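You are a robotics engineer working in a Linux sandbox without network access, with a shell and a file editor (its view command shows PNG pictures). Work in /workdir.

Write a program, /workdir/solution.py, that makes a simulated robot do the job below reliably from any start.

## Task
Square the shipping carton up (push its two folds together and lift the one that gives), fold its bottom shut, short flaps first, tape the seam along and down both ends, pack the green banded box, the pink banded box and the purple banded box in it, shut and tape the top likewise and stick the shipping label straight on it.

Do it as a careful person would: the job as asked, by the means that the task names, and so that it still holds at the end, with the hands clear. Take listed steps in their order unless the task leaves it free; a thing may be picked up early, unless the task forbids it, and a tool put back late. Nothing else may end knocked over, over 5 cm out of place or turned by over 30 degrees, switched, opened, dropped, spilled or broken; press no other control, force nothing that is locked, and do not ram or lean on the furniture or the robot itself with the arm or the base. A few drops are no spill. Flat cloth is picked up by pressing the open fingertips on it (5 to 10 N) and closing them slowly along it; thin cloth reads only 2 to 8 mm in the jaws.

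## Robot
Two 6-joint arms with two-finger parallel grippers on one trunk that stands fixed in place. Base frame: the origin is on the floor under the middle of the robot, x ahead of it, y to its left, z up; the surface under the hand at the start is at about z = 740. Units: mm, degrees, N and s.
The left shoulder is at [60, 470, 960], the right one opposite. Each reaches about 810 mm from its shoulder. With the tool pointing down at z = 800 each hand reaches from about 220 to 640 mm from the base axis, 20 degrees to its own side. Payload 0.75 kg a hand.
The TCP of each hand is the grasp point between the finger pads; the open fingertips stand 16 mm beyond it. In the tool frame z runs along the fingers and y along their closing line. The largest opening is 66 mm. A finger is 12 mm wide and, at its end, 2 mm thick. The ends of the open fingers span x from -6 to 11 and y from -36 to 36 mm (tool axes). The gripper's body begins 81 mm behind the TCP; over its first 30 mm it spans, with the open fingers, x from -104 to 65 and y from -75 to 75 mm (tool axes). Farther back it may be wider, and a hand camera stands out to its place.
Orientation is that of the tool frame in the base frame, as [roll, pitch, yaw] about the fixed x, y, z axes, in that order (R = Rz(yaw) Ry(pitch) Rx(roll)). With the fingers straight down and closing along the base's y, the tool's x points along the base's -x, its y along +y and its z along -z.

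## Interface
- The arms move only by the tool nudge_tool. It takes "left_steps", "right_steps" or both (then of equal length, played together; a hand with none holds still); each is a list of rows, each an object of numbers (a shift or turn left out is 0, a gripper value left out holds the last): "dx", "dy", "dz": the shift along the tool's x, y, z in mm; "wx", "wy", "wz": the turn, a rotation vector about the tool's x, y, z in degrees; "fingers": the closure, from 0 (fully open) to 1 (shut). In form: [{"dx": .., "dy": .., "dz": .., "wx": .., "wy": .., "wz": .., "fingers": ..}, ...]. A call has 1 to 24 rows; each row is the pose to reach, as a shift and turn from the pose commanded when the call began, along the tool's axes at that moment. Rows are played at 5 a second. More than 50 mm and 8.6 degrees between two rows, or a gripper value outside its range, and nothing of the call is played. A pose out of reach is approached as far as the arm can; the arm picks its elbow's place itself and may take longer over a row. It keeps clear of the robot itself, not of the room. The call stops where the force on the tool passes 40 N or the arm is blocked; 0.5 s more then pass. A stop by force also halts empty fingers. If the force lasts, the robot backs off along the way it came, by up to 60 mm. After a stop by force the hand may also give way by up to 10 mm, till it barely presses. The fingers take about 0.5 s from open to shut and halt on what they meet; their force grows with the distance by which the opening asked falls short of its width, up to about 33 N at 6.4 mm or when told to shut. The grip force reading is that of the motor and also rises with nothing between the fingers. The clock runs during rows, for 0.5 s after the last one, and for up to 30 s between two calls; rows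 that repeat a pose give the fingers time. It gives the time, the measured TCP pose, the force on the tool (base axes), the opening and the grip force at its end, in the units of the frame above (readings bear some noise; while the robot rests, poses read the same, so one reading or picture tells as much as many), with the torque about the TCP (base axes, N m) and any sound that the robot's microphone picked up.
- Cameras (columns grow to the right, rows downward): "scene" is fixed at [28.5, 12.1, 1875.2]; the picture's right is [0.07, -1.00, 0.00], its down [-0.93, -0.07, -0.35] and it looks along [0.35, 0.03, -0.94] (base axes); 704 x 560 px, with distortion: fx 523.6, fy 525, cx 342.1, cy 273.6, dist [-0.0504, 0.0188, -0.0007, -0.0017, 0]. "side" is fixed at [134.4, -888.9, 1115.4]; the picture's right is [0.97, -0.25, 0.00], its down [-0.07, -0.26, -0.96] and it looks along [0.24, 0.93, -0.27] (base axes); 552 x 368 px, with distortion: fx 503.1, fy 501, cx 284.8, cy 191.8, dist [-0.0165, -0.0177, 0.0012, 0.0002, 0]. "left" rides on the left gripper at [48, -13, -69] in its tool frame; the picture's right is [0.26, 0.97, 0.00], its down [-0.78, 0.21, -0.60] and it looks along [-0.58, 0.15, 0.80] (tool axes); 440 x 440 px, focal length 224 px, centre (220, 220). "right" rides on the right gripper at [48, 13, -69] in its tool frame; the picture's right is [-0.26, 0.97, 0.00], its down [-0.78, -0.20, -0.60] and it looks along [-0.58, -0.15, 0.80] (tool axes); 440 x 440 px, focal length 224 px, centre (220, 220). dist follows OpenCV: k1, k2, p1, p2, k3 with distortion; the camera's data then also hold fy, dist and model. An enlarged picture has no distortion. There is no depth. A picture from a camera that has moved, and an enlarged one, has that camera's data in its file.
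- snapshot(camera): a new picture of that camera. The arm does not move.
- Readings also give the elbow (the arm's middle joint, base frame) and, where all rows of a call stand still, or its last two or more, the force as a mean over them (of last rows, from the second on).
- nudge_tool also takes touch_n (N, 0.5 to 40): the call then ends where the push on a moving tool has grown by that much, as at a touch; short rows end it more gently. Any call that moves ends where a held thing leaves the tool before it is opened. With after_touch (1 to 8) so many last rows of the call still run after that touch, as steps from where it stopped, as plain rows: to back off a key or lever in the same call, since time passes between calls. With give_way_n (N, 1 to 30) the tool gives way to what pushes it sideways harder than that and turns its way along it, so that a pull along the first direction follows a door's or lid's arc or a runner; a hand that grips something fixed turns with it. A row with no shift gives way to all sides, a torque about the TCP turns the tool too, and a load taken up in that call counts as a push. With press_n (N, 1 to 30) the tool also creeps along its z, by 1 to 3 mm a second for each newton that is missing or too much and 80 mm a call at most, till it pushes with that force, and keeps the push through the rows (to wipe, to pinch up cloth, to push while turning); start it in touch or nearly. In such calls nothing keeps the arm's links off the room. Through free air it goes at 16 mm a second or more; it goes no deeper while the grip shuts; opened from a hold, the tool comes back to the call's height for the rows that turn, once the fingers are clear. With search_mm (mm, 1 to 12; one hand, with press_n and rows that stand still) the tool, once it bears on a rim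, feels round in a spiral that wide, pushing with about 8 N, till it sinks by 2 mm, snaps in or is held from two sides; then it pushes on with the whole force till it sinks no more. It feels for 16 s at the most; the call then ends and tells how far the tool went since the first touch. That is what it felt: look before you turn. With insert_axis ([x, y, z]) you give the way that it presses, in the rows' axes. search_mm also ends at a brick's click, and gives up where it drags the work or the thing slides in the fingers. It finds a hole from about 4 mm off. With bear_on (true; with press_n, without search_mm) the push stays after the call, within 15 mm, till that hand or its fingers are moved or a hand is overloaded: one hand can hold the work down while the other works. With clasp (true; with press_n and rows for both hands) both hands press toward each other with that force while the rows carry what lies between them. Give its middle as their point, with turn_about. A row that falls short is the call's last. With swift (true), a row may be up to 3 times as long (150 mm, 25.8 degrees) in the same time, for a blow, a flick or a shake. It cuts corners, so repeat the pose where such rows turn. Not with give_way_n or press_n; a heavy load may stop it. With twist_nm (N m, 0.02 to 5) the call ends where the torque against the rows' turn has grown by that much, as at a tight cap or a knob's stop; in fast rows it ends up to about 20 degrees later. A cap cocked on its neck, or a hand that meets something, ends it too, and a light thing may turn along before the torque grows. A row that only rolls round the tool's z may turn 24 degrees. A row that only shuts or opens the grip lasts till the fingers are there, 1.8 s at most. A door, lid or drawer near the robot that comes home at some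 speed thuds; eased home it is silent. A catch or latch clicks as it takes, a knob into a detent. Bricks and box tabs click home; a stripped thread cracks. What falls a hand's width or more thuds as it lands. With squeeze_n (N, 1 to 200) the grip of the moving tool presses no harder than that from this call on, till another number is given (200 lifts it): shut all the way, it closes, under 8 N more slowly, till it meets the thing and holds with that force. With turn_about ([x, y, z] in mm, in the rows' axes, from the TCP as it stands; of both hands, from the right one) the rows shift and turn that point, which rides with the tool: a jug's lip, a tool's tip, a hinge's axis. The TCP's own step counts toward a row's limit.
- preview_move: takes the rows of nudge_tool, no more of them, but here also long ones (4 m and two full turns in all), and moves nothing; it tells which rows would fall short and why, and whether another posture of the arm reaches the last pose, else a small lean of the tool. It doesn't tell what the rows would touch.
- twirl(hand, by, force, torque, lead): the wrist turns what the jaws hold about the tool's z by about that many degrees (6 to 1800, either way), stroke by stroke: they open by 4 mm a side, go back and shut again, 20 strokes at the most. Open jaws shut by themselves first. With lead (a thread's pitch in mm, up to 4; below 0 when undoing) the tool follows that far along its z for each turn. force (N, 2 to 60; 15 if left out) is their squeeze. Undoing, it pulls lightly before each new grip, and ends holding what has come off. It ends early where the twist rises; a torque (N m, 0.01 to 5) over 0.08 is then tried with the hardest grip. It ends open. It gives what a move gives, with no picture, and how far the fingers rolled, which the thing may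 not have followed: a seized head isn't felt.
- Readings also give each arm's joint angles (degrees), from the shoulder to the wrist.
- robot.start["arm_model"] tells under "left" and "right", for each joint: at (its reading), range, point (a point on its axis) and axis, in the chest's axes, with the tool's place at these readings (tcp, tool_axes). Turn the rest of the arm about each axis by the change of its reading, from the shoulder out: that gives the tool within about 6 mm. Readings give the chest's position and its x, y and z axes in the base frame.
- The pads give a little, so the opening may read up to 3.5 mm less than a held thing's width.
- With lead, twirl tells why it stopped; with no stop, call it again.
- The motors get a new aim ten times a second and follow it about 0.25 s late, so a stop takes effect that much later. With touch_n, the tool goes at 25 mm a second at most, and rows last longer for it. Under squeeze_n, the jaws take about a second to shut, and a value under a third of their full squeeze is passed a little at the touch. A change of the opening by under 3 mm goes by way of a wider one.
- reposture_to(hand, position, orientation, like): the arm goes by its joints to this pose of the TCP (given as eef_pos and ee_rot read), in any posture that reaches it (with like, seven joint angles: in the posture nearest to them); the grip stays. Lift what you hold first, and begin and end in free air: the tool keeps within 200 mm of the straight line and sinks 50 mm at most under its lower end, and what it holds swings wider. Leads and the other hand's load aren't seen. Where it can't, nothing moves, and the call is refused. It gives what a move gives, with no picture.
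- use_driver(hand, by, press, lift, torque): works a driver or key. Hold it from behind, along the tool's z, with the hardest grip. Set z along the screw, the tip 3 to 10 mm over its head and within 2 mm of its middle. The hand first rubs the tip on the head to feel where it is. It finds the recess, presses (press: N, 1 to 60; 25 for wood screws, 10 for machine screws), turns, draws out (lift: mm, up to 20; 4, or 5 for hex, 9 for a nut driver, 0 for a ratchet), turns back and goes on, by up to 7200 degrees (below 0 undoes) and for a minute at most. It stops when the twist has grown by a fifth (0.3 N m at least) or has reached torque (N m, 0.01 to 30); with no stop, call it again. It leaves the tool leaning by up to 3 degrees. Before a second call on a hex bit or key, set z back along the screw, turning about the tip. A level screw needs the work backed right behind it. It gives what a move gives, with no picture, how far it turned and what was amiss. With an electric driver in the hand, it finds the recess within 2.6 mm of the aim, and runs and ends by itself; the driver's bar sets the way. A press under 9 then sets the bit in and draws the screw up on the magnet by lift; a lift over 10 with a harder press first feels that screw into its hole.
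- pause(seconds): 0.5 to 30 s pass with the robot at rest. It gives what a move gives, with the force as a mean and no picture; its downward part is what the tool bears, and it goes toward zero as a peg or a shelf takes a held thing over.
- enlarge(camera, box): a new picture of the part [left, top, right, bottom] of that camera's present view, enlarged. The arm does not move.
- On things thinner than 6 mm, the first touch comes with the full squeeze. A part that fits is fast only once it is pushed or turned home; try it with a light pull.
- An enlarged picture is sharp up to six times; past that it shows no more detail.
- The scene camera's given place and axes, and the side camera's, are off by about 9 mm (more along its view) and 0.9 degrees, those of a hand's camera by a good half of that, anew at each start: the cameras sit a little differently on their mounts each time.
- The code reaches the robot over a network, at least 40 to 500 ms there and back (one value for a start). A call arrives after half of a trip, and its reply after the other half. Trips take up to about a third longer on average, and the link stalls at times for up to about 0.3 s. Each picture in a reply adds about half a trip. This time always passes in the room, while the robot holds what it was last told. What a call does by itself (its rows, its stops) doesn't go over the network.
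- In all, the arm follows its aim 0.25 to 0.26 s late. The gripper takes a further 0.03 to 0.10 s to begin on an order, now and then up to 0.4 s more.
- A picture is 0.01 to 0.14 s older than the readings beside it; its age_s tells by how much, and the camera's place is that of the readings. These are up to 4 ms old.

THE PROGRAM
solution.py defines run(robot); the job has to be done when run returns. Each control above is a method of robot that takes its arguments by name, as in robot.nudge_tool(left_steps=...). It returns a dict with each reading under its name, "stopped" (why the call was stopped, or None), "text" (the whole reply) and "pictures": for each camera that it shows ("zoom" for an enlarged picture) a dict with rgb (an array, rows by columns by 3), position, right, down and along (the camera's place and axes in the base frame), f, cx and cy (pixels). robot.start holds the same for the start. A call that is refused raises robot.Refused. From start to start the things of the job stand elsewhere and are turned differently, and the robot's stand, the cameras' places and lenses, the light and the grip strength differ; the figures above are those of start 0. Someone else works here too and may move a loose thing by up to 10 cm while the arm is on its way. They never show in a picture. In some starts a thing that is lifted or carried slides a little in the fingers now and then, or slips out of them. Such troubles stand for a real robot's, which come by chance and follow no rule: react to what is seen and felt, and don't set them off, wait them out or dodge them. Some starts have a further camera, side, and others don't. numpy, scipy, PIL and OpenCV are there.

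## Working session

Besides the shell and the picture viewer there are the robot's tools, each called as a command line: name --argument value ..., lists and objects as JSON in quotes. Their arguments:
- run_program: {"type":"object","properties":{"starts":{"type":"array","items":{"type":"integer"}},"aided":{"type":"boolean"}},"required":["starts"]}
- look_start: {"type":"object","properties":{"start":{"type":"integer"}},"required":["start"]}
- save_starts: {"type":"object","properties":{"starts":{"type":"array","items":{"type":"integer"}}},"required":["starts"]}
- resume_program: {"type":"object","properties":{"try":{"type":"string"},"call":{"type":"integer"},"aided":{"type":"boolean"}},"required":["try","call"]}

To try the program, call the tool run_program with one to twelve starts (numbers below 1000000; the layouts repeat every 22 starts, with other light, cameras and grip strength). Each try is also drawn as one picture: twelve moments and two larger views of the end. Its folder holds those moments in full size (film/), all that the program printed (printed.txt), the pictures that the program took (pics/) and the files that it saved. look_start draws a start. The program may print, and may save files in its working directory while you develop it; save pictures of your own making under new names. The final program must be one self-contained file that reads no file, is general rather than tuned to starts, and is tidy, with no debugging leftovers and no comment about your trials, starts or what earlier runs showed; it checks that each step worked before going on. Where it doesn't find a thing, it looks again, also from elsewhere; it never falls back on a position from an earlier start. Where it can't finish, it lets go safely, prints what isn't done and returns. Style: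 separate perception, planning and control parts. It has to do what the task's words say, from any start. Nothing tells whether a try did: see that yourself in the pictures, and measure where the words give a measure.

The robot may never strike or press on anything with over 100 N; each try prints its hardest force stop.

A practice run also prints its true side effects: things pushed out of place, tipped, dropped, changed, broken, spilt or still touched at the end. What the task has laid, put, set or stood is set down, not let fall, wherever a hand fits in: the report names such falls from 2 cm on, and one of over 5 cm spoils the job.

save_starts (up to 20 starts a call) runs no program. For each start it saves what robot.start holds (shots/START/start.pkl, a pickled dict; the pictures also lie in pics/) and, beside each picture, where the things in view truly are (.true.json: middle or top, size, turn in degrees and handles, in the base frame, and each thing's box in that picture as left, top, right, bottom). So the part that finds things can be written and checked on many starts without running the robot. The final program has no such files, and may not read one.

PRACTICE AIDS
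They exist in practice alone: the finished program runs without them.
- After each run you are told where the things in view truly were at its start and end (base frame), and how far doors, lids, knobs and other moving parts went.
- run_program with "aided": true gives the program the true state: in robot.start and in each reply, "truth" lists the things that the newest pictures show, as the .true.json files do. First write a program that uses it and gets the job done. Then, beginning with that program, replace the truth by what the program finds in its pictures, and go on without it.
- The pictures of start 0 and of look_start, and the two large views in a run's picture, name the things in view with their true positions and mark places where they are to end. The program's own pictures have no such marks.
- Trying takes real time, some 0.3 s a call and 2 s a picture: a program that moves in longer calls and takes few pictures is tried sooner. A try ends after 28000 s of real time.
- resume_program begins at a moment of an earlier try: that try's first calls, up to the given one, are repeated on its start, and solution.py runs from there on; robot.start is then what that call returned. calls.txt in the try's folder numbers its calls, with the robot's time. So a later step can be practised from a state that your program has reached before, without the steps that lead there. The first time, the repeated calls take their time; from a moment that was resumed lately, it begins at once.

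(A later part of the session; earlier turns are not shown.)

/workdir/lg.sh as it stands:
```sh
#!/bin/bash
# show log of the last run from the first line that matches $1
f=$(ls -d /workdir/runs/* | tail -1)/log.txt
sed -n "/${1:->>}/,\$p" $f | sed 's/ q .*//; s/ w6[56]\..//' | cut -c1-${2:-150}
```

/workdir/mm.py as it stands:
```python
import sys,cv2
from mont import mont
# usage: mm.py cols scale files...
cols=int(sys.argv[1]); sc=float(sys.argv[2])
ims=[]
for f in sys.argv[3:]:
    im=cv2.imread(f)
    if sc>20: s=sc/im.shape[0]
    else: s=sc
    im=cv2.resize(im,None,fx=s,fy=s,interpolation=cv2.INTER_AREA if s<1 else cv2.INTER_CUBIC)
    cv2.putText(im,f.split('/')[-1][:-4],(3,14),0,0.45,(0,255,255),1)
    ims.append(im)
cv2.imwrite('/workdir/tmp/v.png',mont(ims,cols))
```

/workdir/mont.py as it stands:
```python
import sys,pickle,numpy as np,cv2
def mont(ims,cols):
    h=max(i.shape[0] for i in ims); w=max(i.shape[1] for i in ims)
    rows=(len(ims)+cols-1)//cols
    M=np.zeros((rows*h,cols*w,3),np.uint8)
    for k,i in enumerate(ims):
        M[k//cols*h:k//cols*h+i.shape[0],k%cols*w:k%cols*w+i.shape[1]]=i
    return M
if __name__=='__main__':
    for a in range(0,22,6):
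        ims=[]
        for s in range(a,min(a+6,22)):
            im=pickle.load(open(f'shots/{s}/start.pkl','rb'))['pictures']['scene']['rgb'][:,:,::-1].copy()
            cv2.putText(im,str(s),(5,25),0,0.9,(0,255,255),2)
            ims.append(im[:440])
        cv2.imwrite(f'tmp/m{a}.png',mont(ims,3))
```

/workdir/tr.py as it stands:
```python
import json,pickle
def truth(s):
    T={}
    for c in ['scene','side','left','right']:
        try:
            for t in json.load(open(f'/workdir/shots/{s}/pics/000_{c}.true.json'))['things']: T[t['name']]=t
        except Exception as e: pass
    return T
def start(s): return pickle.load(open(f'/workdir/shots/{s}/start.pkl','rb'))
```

```bash
cd /workdir && ./lg.sh '>>' 170| sed 's/ baB.*baW.*//;s/ frB.*baW.*//'; d=$(ls -d runs/* | tail -1); python3 mm.py 3 330 $d/pics/*zoom.png
```

```text
>> w 21.5
  #8 t13 r tip 357 -297 792 err -2.3 -2.1 -3.3 r0.6 F 1 0 -11 w21.9
>> lifted roller [ 550.9 -316.4  810. ] gun [-57.4  19.3   4.1] 4.0 11 []
#10     carton [378.0, 113.0, 742.0] -90.0 0
  #11 t16 r tip 357 -237 1032 err 0.1 -6.4 -2.0 r0.8 F -7 -6 -10 w21.5
  #12 t21 r tip 480 23 1027 err -4.0 2.8 -10.5 r2.3 F -2 0 0 w21.9
  #13 t22 l tip 380 200 749 err -1.8 0.3 2.5 r0.4 F -7 5 19 w0.0
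>> up roller [471.8  -2.1 819.6] gun [-47.3  10.8  52.3] 84.0 138 []
#15     carton [378.0, 113.0, 742.0] -90.0 0
  #16 t24 r tip 480 23 972 err -2.7 2.2 -1.4 r0.8 F 2 2 0 w21.8
  #17 t25 r tip 480 23 960 err -2.2 2.0 -6.3 r0.9 F -1 -1 1 w21.8
>> touch roller [476.2  -0.1 757. ] gun [-47.9  11.4  49.3] 82.0 137 []
#19     carton [378.0, 113.0, 742.0] -90.0 0
  #20 t28 r tip 420 23 960 err -2.0 1.0 -14.0 r1.6 F 14 9 -14 w21.8
>> drag roller [414.3  -3.1 749.5] gun [-48.7  11.4  49.9] 83.0 136 []
#22     carton [378.0, 113.0, 742.0] -90.0 0
  #23 t32 r tip 340 23 960 err -2.5 0.1 -11.4 r1.3 F 9 9 -14 w21.8
>> drag2 roller [335.2  -3.5 752.1] gun [-47.5  11.8  50.7] 82.0 136 []
#25     carton [379.0, 112.0, 742.0] -90.0 0
  #26 t36 r tip 419 23 935 err -1.9 0.2 2.1 r1.1 F -10 -7 1 w21.8
>> (320, 764, -20) roller [321.4  -0.9 764.4] gun [-51.8  10.8  49. ] 108.0 133 []
#28     carton [379.0, 112.0, 742.0] -90.0 0
  #29 t38 r tip 440 23 903 err -3.1 2.0 1.9 r1.7 F -10 -7 2 w21.8
>> (300, 764, -35) roller [301.1   1.2 762. ] gun [-53.2  12.   49.1] 119.0 127 []
#31     carton [379.0, 112.0, 742.0] -90.0 0
  #32 t40 r tip 448 23 884 err -3.2 4.0 1.9 r2.1 F -10 -6 2 w21.8
>> (290, 766, -43) roller [291.2   2.4 762.5] gun [-54.2  12.7  48.3] 123.0 123 []
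#34     carton [379.0, 112.0, 742.0] -90.0 0
  #35 t41 r tip 459 23 867 err 4.5 1.5 11.4 r2.0 F -9 -7 6 w21.8
>> (285, 775, -52) roller [292.    4.1 781.2] gun [-54.9  13.4  47.4] 127.0 118 []
#37     carton [379.0, 112.0, 742.0] -90.0 0
  #38 t43 r tip 445 23 857 err 22.4 -9.9 14.3 r4.8 F 10 3 4 w21.9
>> (260, 790, -60) roller [285.6   2.2 793.3] gun [-52.5  15.4  50.7] 121.0 117 []
#40     carton [379.0, 112.0, 742.0] -90.0 0
  #41 t48 r tip 387 23 1051 err -1.4 -0.9 -8.0 r1.6 F 12 9 -9 w21.8
>> away roller [261.8  -3.8 889.8] gun [-52.3  11.1  49.9] 115.0 129 []
#43     carton [379.0, 112.0, 742.0] -90.0 0
```

View /workdir/tmp/v.png

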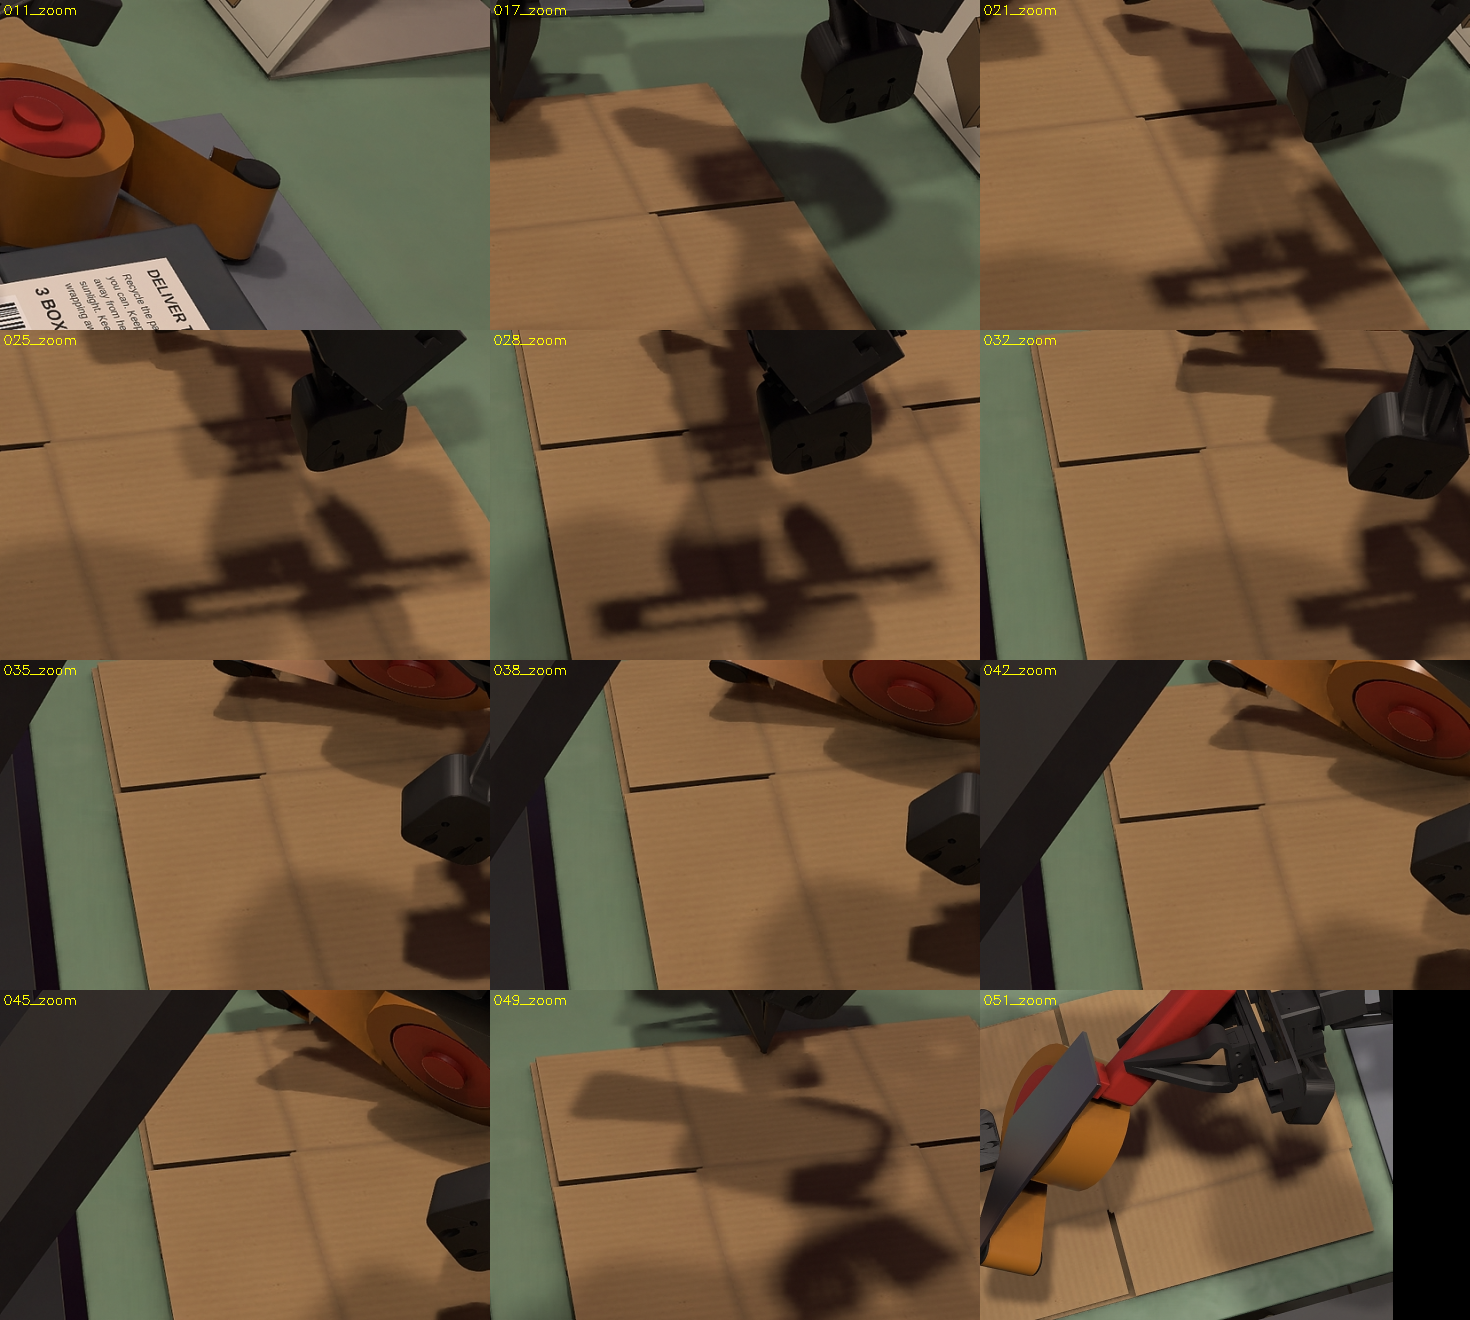

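```bash
cd /workdir && ls && wc -l src/* exp/*
```

```text
exp
kin.py
lg.sh
lint.py
mk.sh
mm.py
mont.py
pics
runs
shots
solution.py
src
start0
tmp
tr.py
  160 src/a_geometry.py
  169 src/d_motion.py
   45 exp/a1.py
   19 exp/a2.py
   38 exp/a3.py
   11 exp/a4.py
  120 exp/base.py
   55 exp/dbg.py
   30 exp/e1.py
   29 exp/e2.py
   10 exp/e3.py
   22 exp/e4.py
   28 exp/e5.py
   56 exp/e6.py
   27 exp/e7.py
   28 exp/e8.py
    7 exp/t.py
  854 total
```

```bash
cd /workdir && cat src/a_geometry.py src/d_motion.py exp/dbg.py
```

```text
import numpy as np
import cv2
from scipy.ndimage import gaussian_filter, map_coordinates
from scipy.optimize import least_squares
from scipy.spatial.transform import Rotation

# ---------------------------------------------------------------------------
# Geometry and kinematics (mm, degrees, base frame)
# ---------------------------------------------------------------------------
HANDS = ("left", "right")
X, Y, Z = np.eye(3)
TABLE = 740.0
TIP = 16.0                      # the fingertips beyond the TCP
UPPER_ARM = np.array([60.0, 0.0, 300.0])
FOREARM, WRIST = 300.0, 200.0
SHOULDER = {"left": np.array([60.0, 470.0, 960.0]), "right": np.array([60.0, -470.0, 960.0])}
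MIRROR = {"left": -1.0, "right": 1.0}
JOINT_LOW = np.array([-175.0, -104.0, 2.0, -175.0, -105.0, -175.0])
JOINT_HIGH = np.array([175.0, 70.0, 178.0, 175.0, 126.0, 175.0])
FLANGE = np.array([[0.0, 0.0, 1.0], [0.0, 1.0, 0.0], [-1.0, 0.0, 0.0]])


class Trouble(Exception):
    """A step of the job could not be done."""


def vec(*values):
    return np.array(values, float)


def unit(v):
    return np.asarray(v, float) / np.linalg.norm(v)


def sin(deg):
    return np.sin(np.radians(deg))


def cos(deg):
    return np.cos(np.radians(deg))


def heading(v):
    return np.degrees(np.arctan2(v[1], v[0]))


def wrap(deg, period=360.0):
    return (deg + period / 2) % period - period / 2


def rot_x(deg):
    c, s = cos(deg), sin(deg)
    return np.array([[1, 0, 0], [0, c, -s], [0, s, c]])


def rot_y(deg):
    c, s = cos(deg), sin(deg)
    return np.array([[c, 0, s], [0, 1, 0], [-s, 0, c]])


def rot_z(deg):
    c, s = cos(deg), sin(deg)
    return np.array([[c, -s, 0], [s, c, 0], [0, 0, 1]])


def from_rotvec(deg):
    return cv2.Rodrigues(np.radians(np.asarray(deg, float)))[0]


def to_rotvec(R):
    return Rotation.from_matrix(R).as_rotvec(degrees=True)


def aim(azimuth, down, roll=0.0):
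    """Tool axes with the fingers toward an azimuth and so far below level; at roll 0 they close level."""
    return rot_z(azimuth) @ rot_y(90 + down) @ rot_z(roll)


class Pose:
    """A place and three axes."""

    def __init__(self, p=(0, 0, 0), R=None):
        self.p = np.array(p, float)
        self.R = np.eye(3) if R is None else np.array(R, float)

    def __matmul__(self, other):
        if isinstance(other, Pose):
            return Pose(self.p + self.R @ other.p, self.R @ other.R)
        return self.p + np.asarray(other, float) @ self.R.T

    def inverse(self):
        return Pose(-self.R.T @ self.p, self.R.T)

    def shifted(self, d):
        return Pose(self.p + np.asarray(d, float), self.R)

    def turned(self, R, about):
        return Pose(np.asarray(about) + R @ (self.p - about), R @ self.R)

    def toward(self, other, t):
        return Pose(self.p + (other.p - self.p) * t, self.R @ from_rotvec(to_rotvec(self.R.T @ other.R) * t))

    def gap(self, other):
        return np.linalg.norm(other.p - self.p), np.linalg.norm(to_rotvec(self.R.T @ other.R))


def tip_at(point, R, across=0.0):
    """The TCP pose that puts the fingertips (or the point `across` mm along the tool's y) on a point."""
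    return Pose(np.asarray(point, float) - R @ vec(0, across, TIP), R)


def arm_points(hand, q):
    """The elbow, the wrist's centre and the tool's axes."""
    s = MIRROR[hand]
    upper = rot_z(s * q[0]) @ rot_y(q[1])
    fore = upper @ rot_y(q[2] - 90)
    elbow = SHOULDER[hand] + upper @ UPPER_ARM
    return elbow, elbow + fore[:, 0] * FOREARM, fore @ rot_x(s * q[3]) @ rot_y(q[4]) @ rot_x(s * q[5]) @ FLANGE


def forward(hand, q):
    _, wrist, R = arm_points(hand, q)
    return Pose(wrist + WRIST * R[:, 2], R)


def inverse(hand, pose, near=None):
    """The joint angles for a TCP pose, in the posture nearest to `near`; None beyond the arm's length."""
    w = pose.p - WRIST * pose.R[:, 2] - SHOULDER[hand]
    flat, reach, upper = np.hypot(w[0], w[1]), np.linalg.norm(w), np.linalg.norm(UPPER_ARM)
    c = (reach ** 2 + upper ** 2 - FOREARM ** 2) / (2 * reach * upper)
    if abs(c) > 1:
        return None
    rise = np.degrees(np.arctan2(w[2], flat) + np.arccos(c))
    slope = heading((flat - upper * cos(rise), w[2] - upper * sin(rise)))
    lean = 90 - rise - heading((UPPER_ARM[2], UPPER_ARM[0]))
    M = (rot_z(heading(w)) @ rot_y(-slope)).T @ pose.R @ FLANGE.T
    s = MIRROR[hand]
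    q = vec(s * heading(w), lean, 90 - slope - lean, s * heading((-M[2, 0], M[1, 0])),
            np.degrees(np.arccos(np.clip(M[0, 0], -1, 1))), s * heading((M[0, 2], M[0, 1])))
    if near is None:
        return q
    flipped = q * vec(1, 1, 1, 1, -1, 1) + vec(0, 0, 0, 180, 0, 180)
    options = [near + wrap(c - near) for c in (q, flipped)]
    return min(options, key=lambda c: np.abs(c - near).sum())


def jacobian(hand, q, point):
    """How a point that rides with the tool moves (mm) for one radian at each joint."""
    s = MIRROR[hand]
    elbow, wrist, R = arm_points(hand, q)
    level, along = rot_z(s * q[0]) @ Y, (wrist - elbow) / FOREARM
    bend = from_rotvec(along * s * q[3]) @ level
    joints = ((s * Z, SHOULDER[hand]), (level, SHOULDER[hand]), (level, elbow),
              (s * along, wrist), (bend, wrist), (s * R[:, 2], wrist))
    return np.array([np.cross(axis, point - origin) for axis, origin in joints]).T


def joint_margin(q):
    return -180.0 if q is None else min((q - JOINT_LOW).min(), (JOINT_HIGH - q).min())


# ---------------------------------------------------------------------------
# Control: moving the arms
# ---------------------------------------------------------------------------
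STIFFNESS = vec(68.0, 265.0, 260.0, 40.0, 60.0, 10.4)     # N m a radian, from the waist to the wrist


class Stop:
    """A waypoint: a pose, a finger closure, and a push (N) that the point `at` (tool frame) is to exert there."""

    def __init__(self, pose, fingers=None, push=(0, 0, 0), at=(0, 0, TIP)):
        self.pose, self.fingers, self.push, self.at = pose, fingers, np.array(push, float), np.array(at, float)

    def toward(self, other, t):
        return Stop(self.pose.toward(other.pose, t), other.fingers, self.push + (other.push - self.push) * t, other.at)


class Arm:
    """One arm: where it is told to be, where it is, and what its joints' offsets and friction are."""

    def __init__(self, name, reply):
        self.name = name
        self.offset = np.zeros(6)                                   # true angles less read angles
        self.drag = np.c_[np.zeros(6), [0.15, 0.55, 0.45, 0.25, 0.3, 0.25]]   # droop and friction band
        self.drag_cov = np.tile(np.diag([0.3, 0.03]), (6, 1, 1))
        self.way = np.zeros(6)
        self.read(reply)
        self.resync()

    def read(self, reply):
        rpy = reply[self.name + "_ee_rot"]
        self.reading = Pose(reply[self.name + "_eef_pos"], rot_z(rpy[2]) @ rot_y(rpy[1]) @ rot_x(rpy[0]))
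        angles = np.delete(np.array(reply[self.name + "_joint angles"], float), 2)
        finer = inverse(self.name, self.reading, angles)
        self.angles = finer if finer is not None and np.abs(finer - angles).max() < 0.5 else angles
        self.force = np.array(reply[self.name + "_ft_force"], float)
        self.width = reply[self.name + "_gripper_width"]

    def resync(self):
        self.command, self.command_angles = self.reading, self.angles
        self.aim, self.goal_angles = Stop(self.pose), self.angles + self.offset

    @property
    def goal(self):
        return self.aim.pose

    @property
    def pose(self):
        return forward(self.name, self.angles + self.offset)

    @property
    def tip(self):
        return self.pose @ vec(0, 0, TIP)

    def commands(self, stops, free):
        """For each stop the (goal angles, way, command angles) that make up for offsets, friction and give."""
        out, way = [], self.way.copy()
        last = self.angles + self.offset if free else self.goal_angles
        near = self.goal_angles
        for stop in stops:
            pose = stop.pose
            near = inverse(self.name, pose, near)
            if joint_margin(None if near is None else near - self.offset) < 1.0:
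                raise Trouble("the %s arm cannot reach %s" % (self.name, np.round(pose.p)))
            moves = np.abs(near - last) > 0.06
            way = np.where(moves, np.sign(near - last), way)
            last = np.where(moves, near, last)
            give = np.degrees(stop.push @ jacobian(self.name, near, pose @ stop.at) / 1000 / STIFFNESS)
            out.append((near, way, near - self.offset - self.drag[:, 0] + way * self.drag[:, 1] + give))
        return out

    def learn(self, before):
        """After a move through free air, refine the droop and friction of the joints that moved."""
        error = self.angles - self.command_angles
        for j in np.flatnonzero((np.abs(self.angles - before) > 0.15) & (np.abs(error) < 2.5)):
            H = vec(1, -self.way[j])
            P = self.drag_cov[j] + np.diag([0.02, 0.0005])
            gain = P @ H / (H @ P @ H + 0.03)
            self.drag[j] += gain * (error[j] - H @ self.drag[j])
            self.drag_cov[j] = P - np.outer(gain, H @ P)
        self.drag[:, 1] = np.clip(self.drag[:, 1], 0.0, 1.0)


class Motion:
    """Plays paths of true poses. A waypoint is a Pose or a Stop."""

    ROWS = 24

    def __init__(self, robot):
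        self.robot = robot
        self.reply = robot.start
        self.arms = {h: Arm(h, robot.start) for h in HANDS}
        self.left, self.right = self.arms["left"], self.arms["right"]

    def take(self, reply):
        self.reply = reply
        for arm in self.arms.values():
            arm.read(reply)
        return reply

    def spread(self, paths, step, turn):
        """Cut the waypoints of one or both hands into rows that are played together."""
        rows = {h: [] for h in paths}
        at = {h: self.arms[h].aim for h in paths}
        for points in zip(*paths.values()):
            points = {h: w if isinstance(w, Stop) else Stop(w) for h, w in zip(paths, points)}
            gaps = np.array([at[h].pose.gap(w.pose) + (np.linalg.norm(w.push - at[h].push),) for h, w in points.items()])
            n = max(1, int(np.ceil((gaps / (step, turn, 2.0)).max() - 1e-6)))
            for h, stop in points.items():
                rows[h] += [at[h].toward(stop, (k + 1) / n) for k in range(n)]
                at[h] = stop
        return rows

    def move(self, left=None, right=None, step=30.0, turn=6.0, free=True, **options):
        """Follow the waypoints; `free` tells that nothing is touched. False where the robot stopped early."""
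        paths = {h: w if isinstance(w, list) else [w] for h, w in zip(HANDS, (left, right)) if w is not None}
        rows = self.spread(paths, step, turn)
        for h in rows:
            self.arms[h].commands(rows[h], free)
        count = len(next(iter(rows.values())))
        for first in range(0, count, self.ROWS):
            if not self.play({h: r[first:first + self.ROWS] for h, r in rows.items()}, free, options):
                return False
        return True

    def play(self, rows, free, options):
        plans, steps = {}, {}
        for h, hand_rows in rows.items():
            arm = self.arms[h]
            plans[h] = arm.commands(hand_rows, free)
            steps[h + "_steps"], previous = [], arm.command
            for (_, _, angles), stop in zip(plans[h], hand_rows):
                target = forward(h, angles)
                excess = max(np.array(previous.gap(target)) / (49.0, 8.4))
                previous = previous.toward(target, 1 / excess) if excess > 1 else target
                change = arm.command.inverse() @ previous
                row = dict(zip(("dx", "dy", "dz", "wx", "wy", "wz"), map(float, np.r_[change.p, to_rotvec(change.R)])))
                if stop.fingers is not None:
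                    row["fingers"] = float(stop.fingers)
                steps[h + "_steps"].append(row)
            plans[h] = plans[h][-1] + (previous, arm.angles)
        reply = self.take(self.robot.nudge_tool(**steps, **options))
        halted = bool(reply["stopped"])
        for h, (goal_angles, way, angles, command, before) in plans.items():
            arm = self.arms[h]
            arm.aim, arm.goal_angles, arm.way = rows[h][-1], goal_angles, way
            arm.command, arm.command_angles = command, angles
            if halted or h + " hand out of reach" in reply["text"]:
                arm.resync()
            elif free:
                arm.learn(before)
        return not halted

    def settle(self, hands, within=1.2, tries=3):
        """In free air, correct the hands till their tips are that close to where they were sent."""
        for _ in range(tries):
            off = {h: [self.arms[h].goal] * 2 for h in hands
                   if np.linalg.norm(self.arms[h].goal @ vec(0, 0, TIP) - self.arms[h].tip) > within}
            if not off:
                return
            self.move(**off)

    def grip(self, hand, closure, rows=3, **options):
        """Move only the fingers."""
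        self.take(self.robot.nudge_tool(**{hand + "_steps": [{"fingers": float(closure)}] * rows}, **options))
        if self.reply["stopped"]:
            self.arms[hand].resync()
        return self.arms[hand].width


# ---- debugging aids (never in the final program)
import pickle, json, time
np.set_printoptions(precision=1, suppress=True, linewidth=250)
_L = []
def log(*a):
    if not _L: _L.append(open('log.txt', 'w', buffering=1))
    print(*a, file=_L[0])
class Spy:
    def __init__(s, robot):
        s.r = robot; s.start = robot.start; s.Refused = robot.Refused; s.T = {}; s.fresh = set(); s.n = 0
        s.cams = dict(robot.start.get('pictures', {})); s.note(robot.start)
    def note(s, r):
        for x in r.get('truth') or []:
            n = x['name'].replace('shipping ', '').replace('carton ', ''); s.T[n] = x; s.fresh.add(n)
        for k, c in r.get('pictures', {}).items(): s.cams[k] = c
        return r
    def __getattr__(s, k):
        f = getattr(s.r, k)
        def g(**kw):
            s.n += 1
            return s.note(f(**kw))
        return g
    def zoom(s, cam, P, r):
        c = s.cams[cam]; d = np.array(P) - c['position']; z = d @ c['along']
        u = [c['cx'] + c['f'] * (d @ c['right']) / z, c['cy'] + c['f'] * (d @ c['down']) / z]; h, w = c['rgb'].shape[:2]
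        r = r * c['f'] / z
        box = [int(np.clip(x, 0, m)) for x, m in zip([u[0] - r, u[1] - r * h / w, u[0] + r, u[1] + r * h / w], [w, h, w, h])]
        return s.enlarge(camera=cam, box=box)
    def state(s, tag=''):
        T = s.T; c = T.get('carton', {}) if 'carton' in s.fresh else {}
        log('#%d' % s.n, tag, '   carton', c.get('centre'), c.get('yaw'), c.get('tilt'), ' '.join('%s=%.0f' % (k[:2] + k.split()[1][0].upper(), v['now']) for k, v in sorted(T.items(), key=lambda kv: kv[0].split()[1:2] + [kv[0]]) if 'now' in v and k in s.fresh)); s.fresh = set()
_play = Motion.play
def play(self, rows, free, options):
    want = {h: rows[h][-1].pose for h in rows}
    ok = _play(self, rows, free, options)
    for h in rows:
        a = self.arms[h]; t = want[h] @ vec(0, 0, TIP)
        log('  #%d t%.0f %s tip' % (self.robot.n, self.reply['time'], h[0]), *t.round().astype(int), 'err', *(a.tip - t).round(1), 'r%.1f' % a.pose.gap(want[h])[1], 'F', *a.force.round().astype(int), 'w%.1f' % a.width, 'q', *a.angles.round().astype(int))
    if ok:
        with open('stiff.jsonl', 'a') as f:
            for h in rows:
                a = self.arms[h]; f.write(json.dumps([h, list(a.command_angles), list(a.angles), list(a.force), self.reply[h + '_wrist_torque']]) + '\n')
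    extra = [l[:170] for l in self.reply['text'].split('\n') if not l.startswith(('time', 'left_', 'right_', 'chest', 'right joints', 'left joints', 'truth', 'stops so far'))]
    if extra: log('     !!', extra)
    return ok
Motion.play = play
def begin(robot, calib=None):
    r = Spy(robot); m = Motion(r)
    calib = calib or {'left': [-0.07, -0.29, 0.3, 0.55, -0.63, -3.13], 'right': [0.66, -0.35, 0.72, -1.58, -2.26, -1.81]}
    for h in HANDS: m.arms[h].offset = np.array(calib[h]); m.arms[h].resync()
    return r, m
def frame(r):
    r.zoom('scene',[378,50,750],300); c=r.T['carton']
    return Pose([c['centre'][0],c['centre'][1],0],rot_z(c['yaw']+90))
```

```bash
cd /workdir && cat exp/e6.py exp/e8.py mk.sh lg.sh kin.py mm.py
```

```text
def th_of(r):
    r.zoom('side',[378,50,800],300); t=r.T['left wall']['now']; r.state('>>'); return t
def run(robot):
    r,m=begin(robot)
    x=365
    RL=aim(-90,88); RR=aim(90,88)
    m.move(left=Stop(tip_at([x,300,950],RL),0),right=Stop(tip_at([x,-190,950],RR),0))
    m.move(left=tip_at([x,290,800],RL),right=tip_at([x,-187,770],RR))
    m.move(right=tip_at([x,-187,745],RR),step=8)
    m.move(right=tip_at([x,-150,745],RR),step=6)
    m.move(right=tip_at([x,-165,790],RR))
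    C=frame(r); r.state()
    def L(v,z,dl,P=0,s=0): return Stop(C@tip_at([0,v+s,z],aim(-90,dl)),push=C.R@vec(0,-P,0))
    def R(v,z,dr,P=0,s=0,up=0): return Stop(C@tip_at([0,v+s,z],aim(90,dr)),push=C.R@vec(0,P,up))
    def rc(t,low=False):
        u=vec(-cos(t),sin(t)); n=vec(-sin(t),-cos(t)); B=vec(-120,744)
        return B+153*u+5*n if low else B+165*u+vec(-3,0)
    def lc(t,s):
        u=vec(-cos(t),sin(t)); n=vec(sin(t),cos(t)); return vec(120,744)+s*u+6*n
    want=748.7
    for k in range(4):
        m.move(left=L(136,765,90),right=R(-299,765,75))
        zr=want
        for j in range(3):
            m.move(left=L(134,743.5,90),right=R(-296,zr,75),step=5,free=j==0)
            m.move(left=L(126,743.5,90,3),right=R(-287,zr,75,3),step=4,free=False)
            e=m.right.tip[2]-want
            if abs(e)<0.6: break
            zr-=e
        for z,P,dr in ((0,7,75),(20,9,72),(45,11,66),(70,12,64),(70,15,64),(90,18,64)):
            ok=m.move(left=L(126,743.5,90,P),right=R(126-np.sqrt(413**2-(z+7)**2),zr+z,dr,P,up=0),step=6,turn=3,free=False)
            d=np.linalg.norm(m.left.tip-m.right.tip); log('>>',want,z,P,'d %.1f'%d,m.left.force,m.right.force)
            if d<410 or not ok: break
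        if th_of(r)>8: break
        want+=-1.2 if d<400 else 1.2
        m.move(right=R(-287,zr+10*(d<400),75,1),left=L(126,743.5,90,1),step=6,free=False)
        m.move(left=L(136,765,90),right=R(-299,765,75),step=6); C=frame(r)
    if r.T['left wall']['now']<8: return

    def both(t,P,s=-110,sr=153,dl=46,dr=60):
        psi=max(0,t-92); B=vec(-120,744); A=B+240*vec(cos(psi),sin(psi)); w=t-psi
        u=vec(-cos(w),sin(w)); n=vec(sin(w),cos(w))
        l=A+vec(4,0)+vec(0,1)*(11*cos(dl)-2.5); rr=B+sr*u-(4*n if sr<160 else vec(3,0))
        f=unit(rr-l)*P
        return Stop(C@tip_at([0,l[0]+s,l[1]],aim(-90,dl)),push=C.R@vec(0,*f)),Stop(C@tip_at([0,rr[0]+s,rr[1]],aim(90,dr)),push=-C.R@vec(0,*f))
    def go(ps):
        ok=m.move(left=[p[0] for p in ps],right=[p[1] for p in ps],step=10,turn=4,free=False)
        if not ok: raise Trouble('stop')
    go([both(t,P,np.interp(t,[30,80],[0,-110]),np.interp(t,[60,85],[165,153]),np.interp(t,[25,70],[85,46]),np.interp(t,[30,88],[64,60])) for t,P in ((35,7),(50,5),(60,4),(70,3),(80,3),(90,3))])
    if th_of(r)<60: return
    for top,hold in ((120,0),(140,0),(140,15),(155,3)):
        go([both(t,3) for t in np.r_[np.arange(80,top,10),top]]); th_of(r)
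        if hold: r.pause(seconds=hold)
        go([both(t,2*(t>90)) for t in np.r_[np.arange(top-10,45,-10)]]); th_of(r)
        if r.T['left wall']['now']<45: break
    r.pause(seconds=10); th_of(r)
ROLLER=vec(-194,-34.5,-7)
def gun_pose(p,az,lean):
    t=vec(cos(az),sin(az),0); xg=-(sin(lean)*t+cos(lean)*Z); zg=np.cross(Z,t); yg=np.cross(zg,xg)
    R=np.c_[-xg,yg,-zg]; return Pose(np.array(p,float)-R@ROLLER,R)
def run(robot):
    r,m=begin(robot)
    G=Pose([411,-275,0],rot_z(5)); g=G@Pose([-56,-17.5,768],aim(0,90))
    RL=aim(-90,70)
    m.move(left=Stop(tip_at([380,200,950],RL),1),right=Stop(g.shifted([0,0,200]),0))
    m.move(left=tip_at([380,200,770],RL),right=g.shifted([0,0,60]));m.settle(HANDS)
    m.move(right=g,step=10); m.grip('right',1); log('>> w',m.right.width)
    m.move(right=g.shifted([0,0,40]),step=10)
    def look(tag,P=None):
        P=m.right.pose@ROLLER if P is None else P
        r.zoom('side',P,130); r.snapshot(camera='right'); g=r.T.get('red tape gun',{}); log('>>',tag,'roller',m.right.pose@ROLLER,'gun',m.right.pose.inverse()@vec(*g.get('centre',[0,0,0])),g.get('yaw'),g.get('tilt'),[k for k in r.T if 'tape' in k and 'gun' not in k]); r.state()
    look('lifted')
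    m.move(right=g.shifted([0,60,280]))
    m.move(right=gun_pose([480,0,830],180,10),turn=6)
    m.move(left=Stop(tip_at([380,200,749],RL),push=(0,0,-6)),step=8,free=False)
    look('up')
    m.move(right=gun_pose([480,0,775],180,10),step=10)
    P=lambda x,z,l,f=0: Stop(gun_pose([x,0,z],180,l),push=(0,0,-f),at=ROLLER)
    m.move(right=P(480,763,10,2),step=4,free=False); look('touch')
    m.move(right=P(420,763,10,2),step=6,free=False); look('drag')
    m.move(right=P(340,763,10,2),step=6,free=False); look('drag2')
    for x,z,l in ((320,764,-20),(300,764,-35),(290,766,-43),(285,775,-52),(260,790,-60)):
        m.move(right=P(x,z,l),step=6,turn=3,free=False); look((x,z,l))
    m.move(right=P(260,900,-30),step=10,free=False); look('away',[330,0,800]); r.zoom('scene',[350,0,750],200)
#!/bin/bash
cd /workdir; cat src/[a-y]_*.py exp/dbg.py exp/$1.py > solution.py; python3 lint.py solution.py
#!/bin/bash
# show log of the last run from the first line that matches $1
f=$(ls -d /workdir/runs/* | tail -1)/log.txt
sed -n "/${1:->>}/,\$p" $f | sed 's/ q .*//; s/ w6[56]\..//' | cut -c1-${2:-150}
exec(open('/workdir/src/a_geometry.py').read())
np.set_printoptions(precision=0,suppress=True,linewidth=200)
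def show(h,poses,near=None,n=6):
    prev=None
    for P in poses:
        worst=999
        for k in (range(1,n+1) if prev else [n]):
            Q=prev.toward(P,k/n) if prev else P
            q=inverse(h,Q,near); worst=min(worst,joint_margin(q)); near=q if q is not None else near
        print(h[0],P.p,q,'margin %.0f'%worst,'reach %.0f'%np.linalg.norm(P.p-200*P.R[:,2]-SHOULDER[h])); prev=P
import sys,cv2
from mont import mont
# usage: mm.py cols scale files...
cols=int(sys.argv[1]); sc=float(sys.argv[2])
ims=[]
for f in sys.argv[3:]:
    im=cv2.imread(f)
    if sc>20: s=sc/im.shape[0]
    else: s=sc
    im=cv2.resize(im,None,fx=s,fy=s,interpolation=cv2.INTER_AREA if s<1 else cv2.INTER_CUBIC)
    cv2.putText(im,f.split('/')[-1][:-4],(3,14),0,0.45,(0,255,255),1)
    ims.append(im)
cv2.imwrite('/workdir/tmp/v.png',mont(ims,cols))
```

View /workdir/start0/pics/000_scene.png

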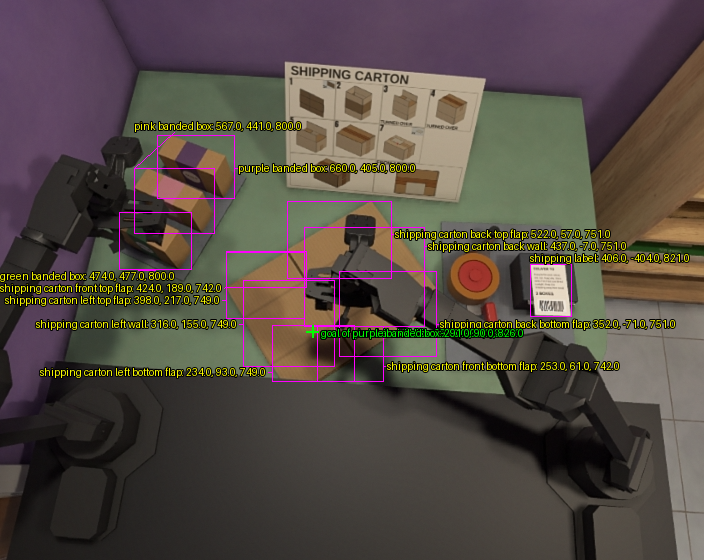

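```bash
cd /workdir && ls runs | tail -3; ls runs/$(ls runs | tail -1) runs/$(ls runs | tail -1)/pics | head -80; python3 -c "
from tr import *
import json
for t in truth(14): print(json.dumps(t))
"
```

```text
019_start14
020_start14
021_start14
runs/021_start14:
calls.txt
film
film.png
log.txt
pics
printed.txt
solution.py
stiff.jsonl

runs/021_start14/pics:
000_left.json
000_left.png
000_right.json
000_right.png
000_scene.json
000_scene.png
000_side.json
000_side.png
011_zoom.json
011_zoom.png
012_right.json
012_right.png
017_zoom.json
017_zoom.png
018_right.json
018_right.png
021_zoom.json
021_zoom.png
022_right.json
022_right.png
025_zoom.json
025_zoom.png
026_right.json
026_right.png
028_zoom.json
028_zoom.png
029_right.json
029_right.png
032_zoom.json
032_zoom.png
033_right.json
033_right.png
035_zoom.json
035_zoom.png
036_right.json
036_right.png
038_zoom.json
038_zoom.png
039_right.json
039_right.png
042_zoom.json
042_zoom.png
043_right.json
043_right.png
045_zoom.json
045_zoom.png
046_right.json
046_right.png
049_zoom.json
049_zoom.png
050_right.json
050_right.png
051_zoom.json
051_zoom.png
"shipping carton"
"green banded box"
"shipping carton inside"
"pink banded box"
"purple banded box"
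"shipping label"
"shipping carton back bottom flap"
"shipping carton back wall"
"shipping carton right bottom flap"
"shipping carton front bottom flap"
"goods board"
"shipping carton left bottom flap"
"shipping carton right wall"
"shipping carton left wall"
"shipping carton back top flap"
"shipping carton front top flap"
```

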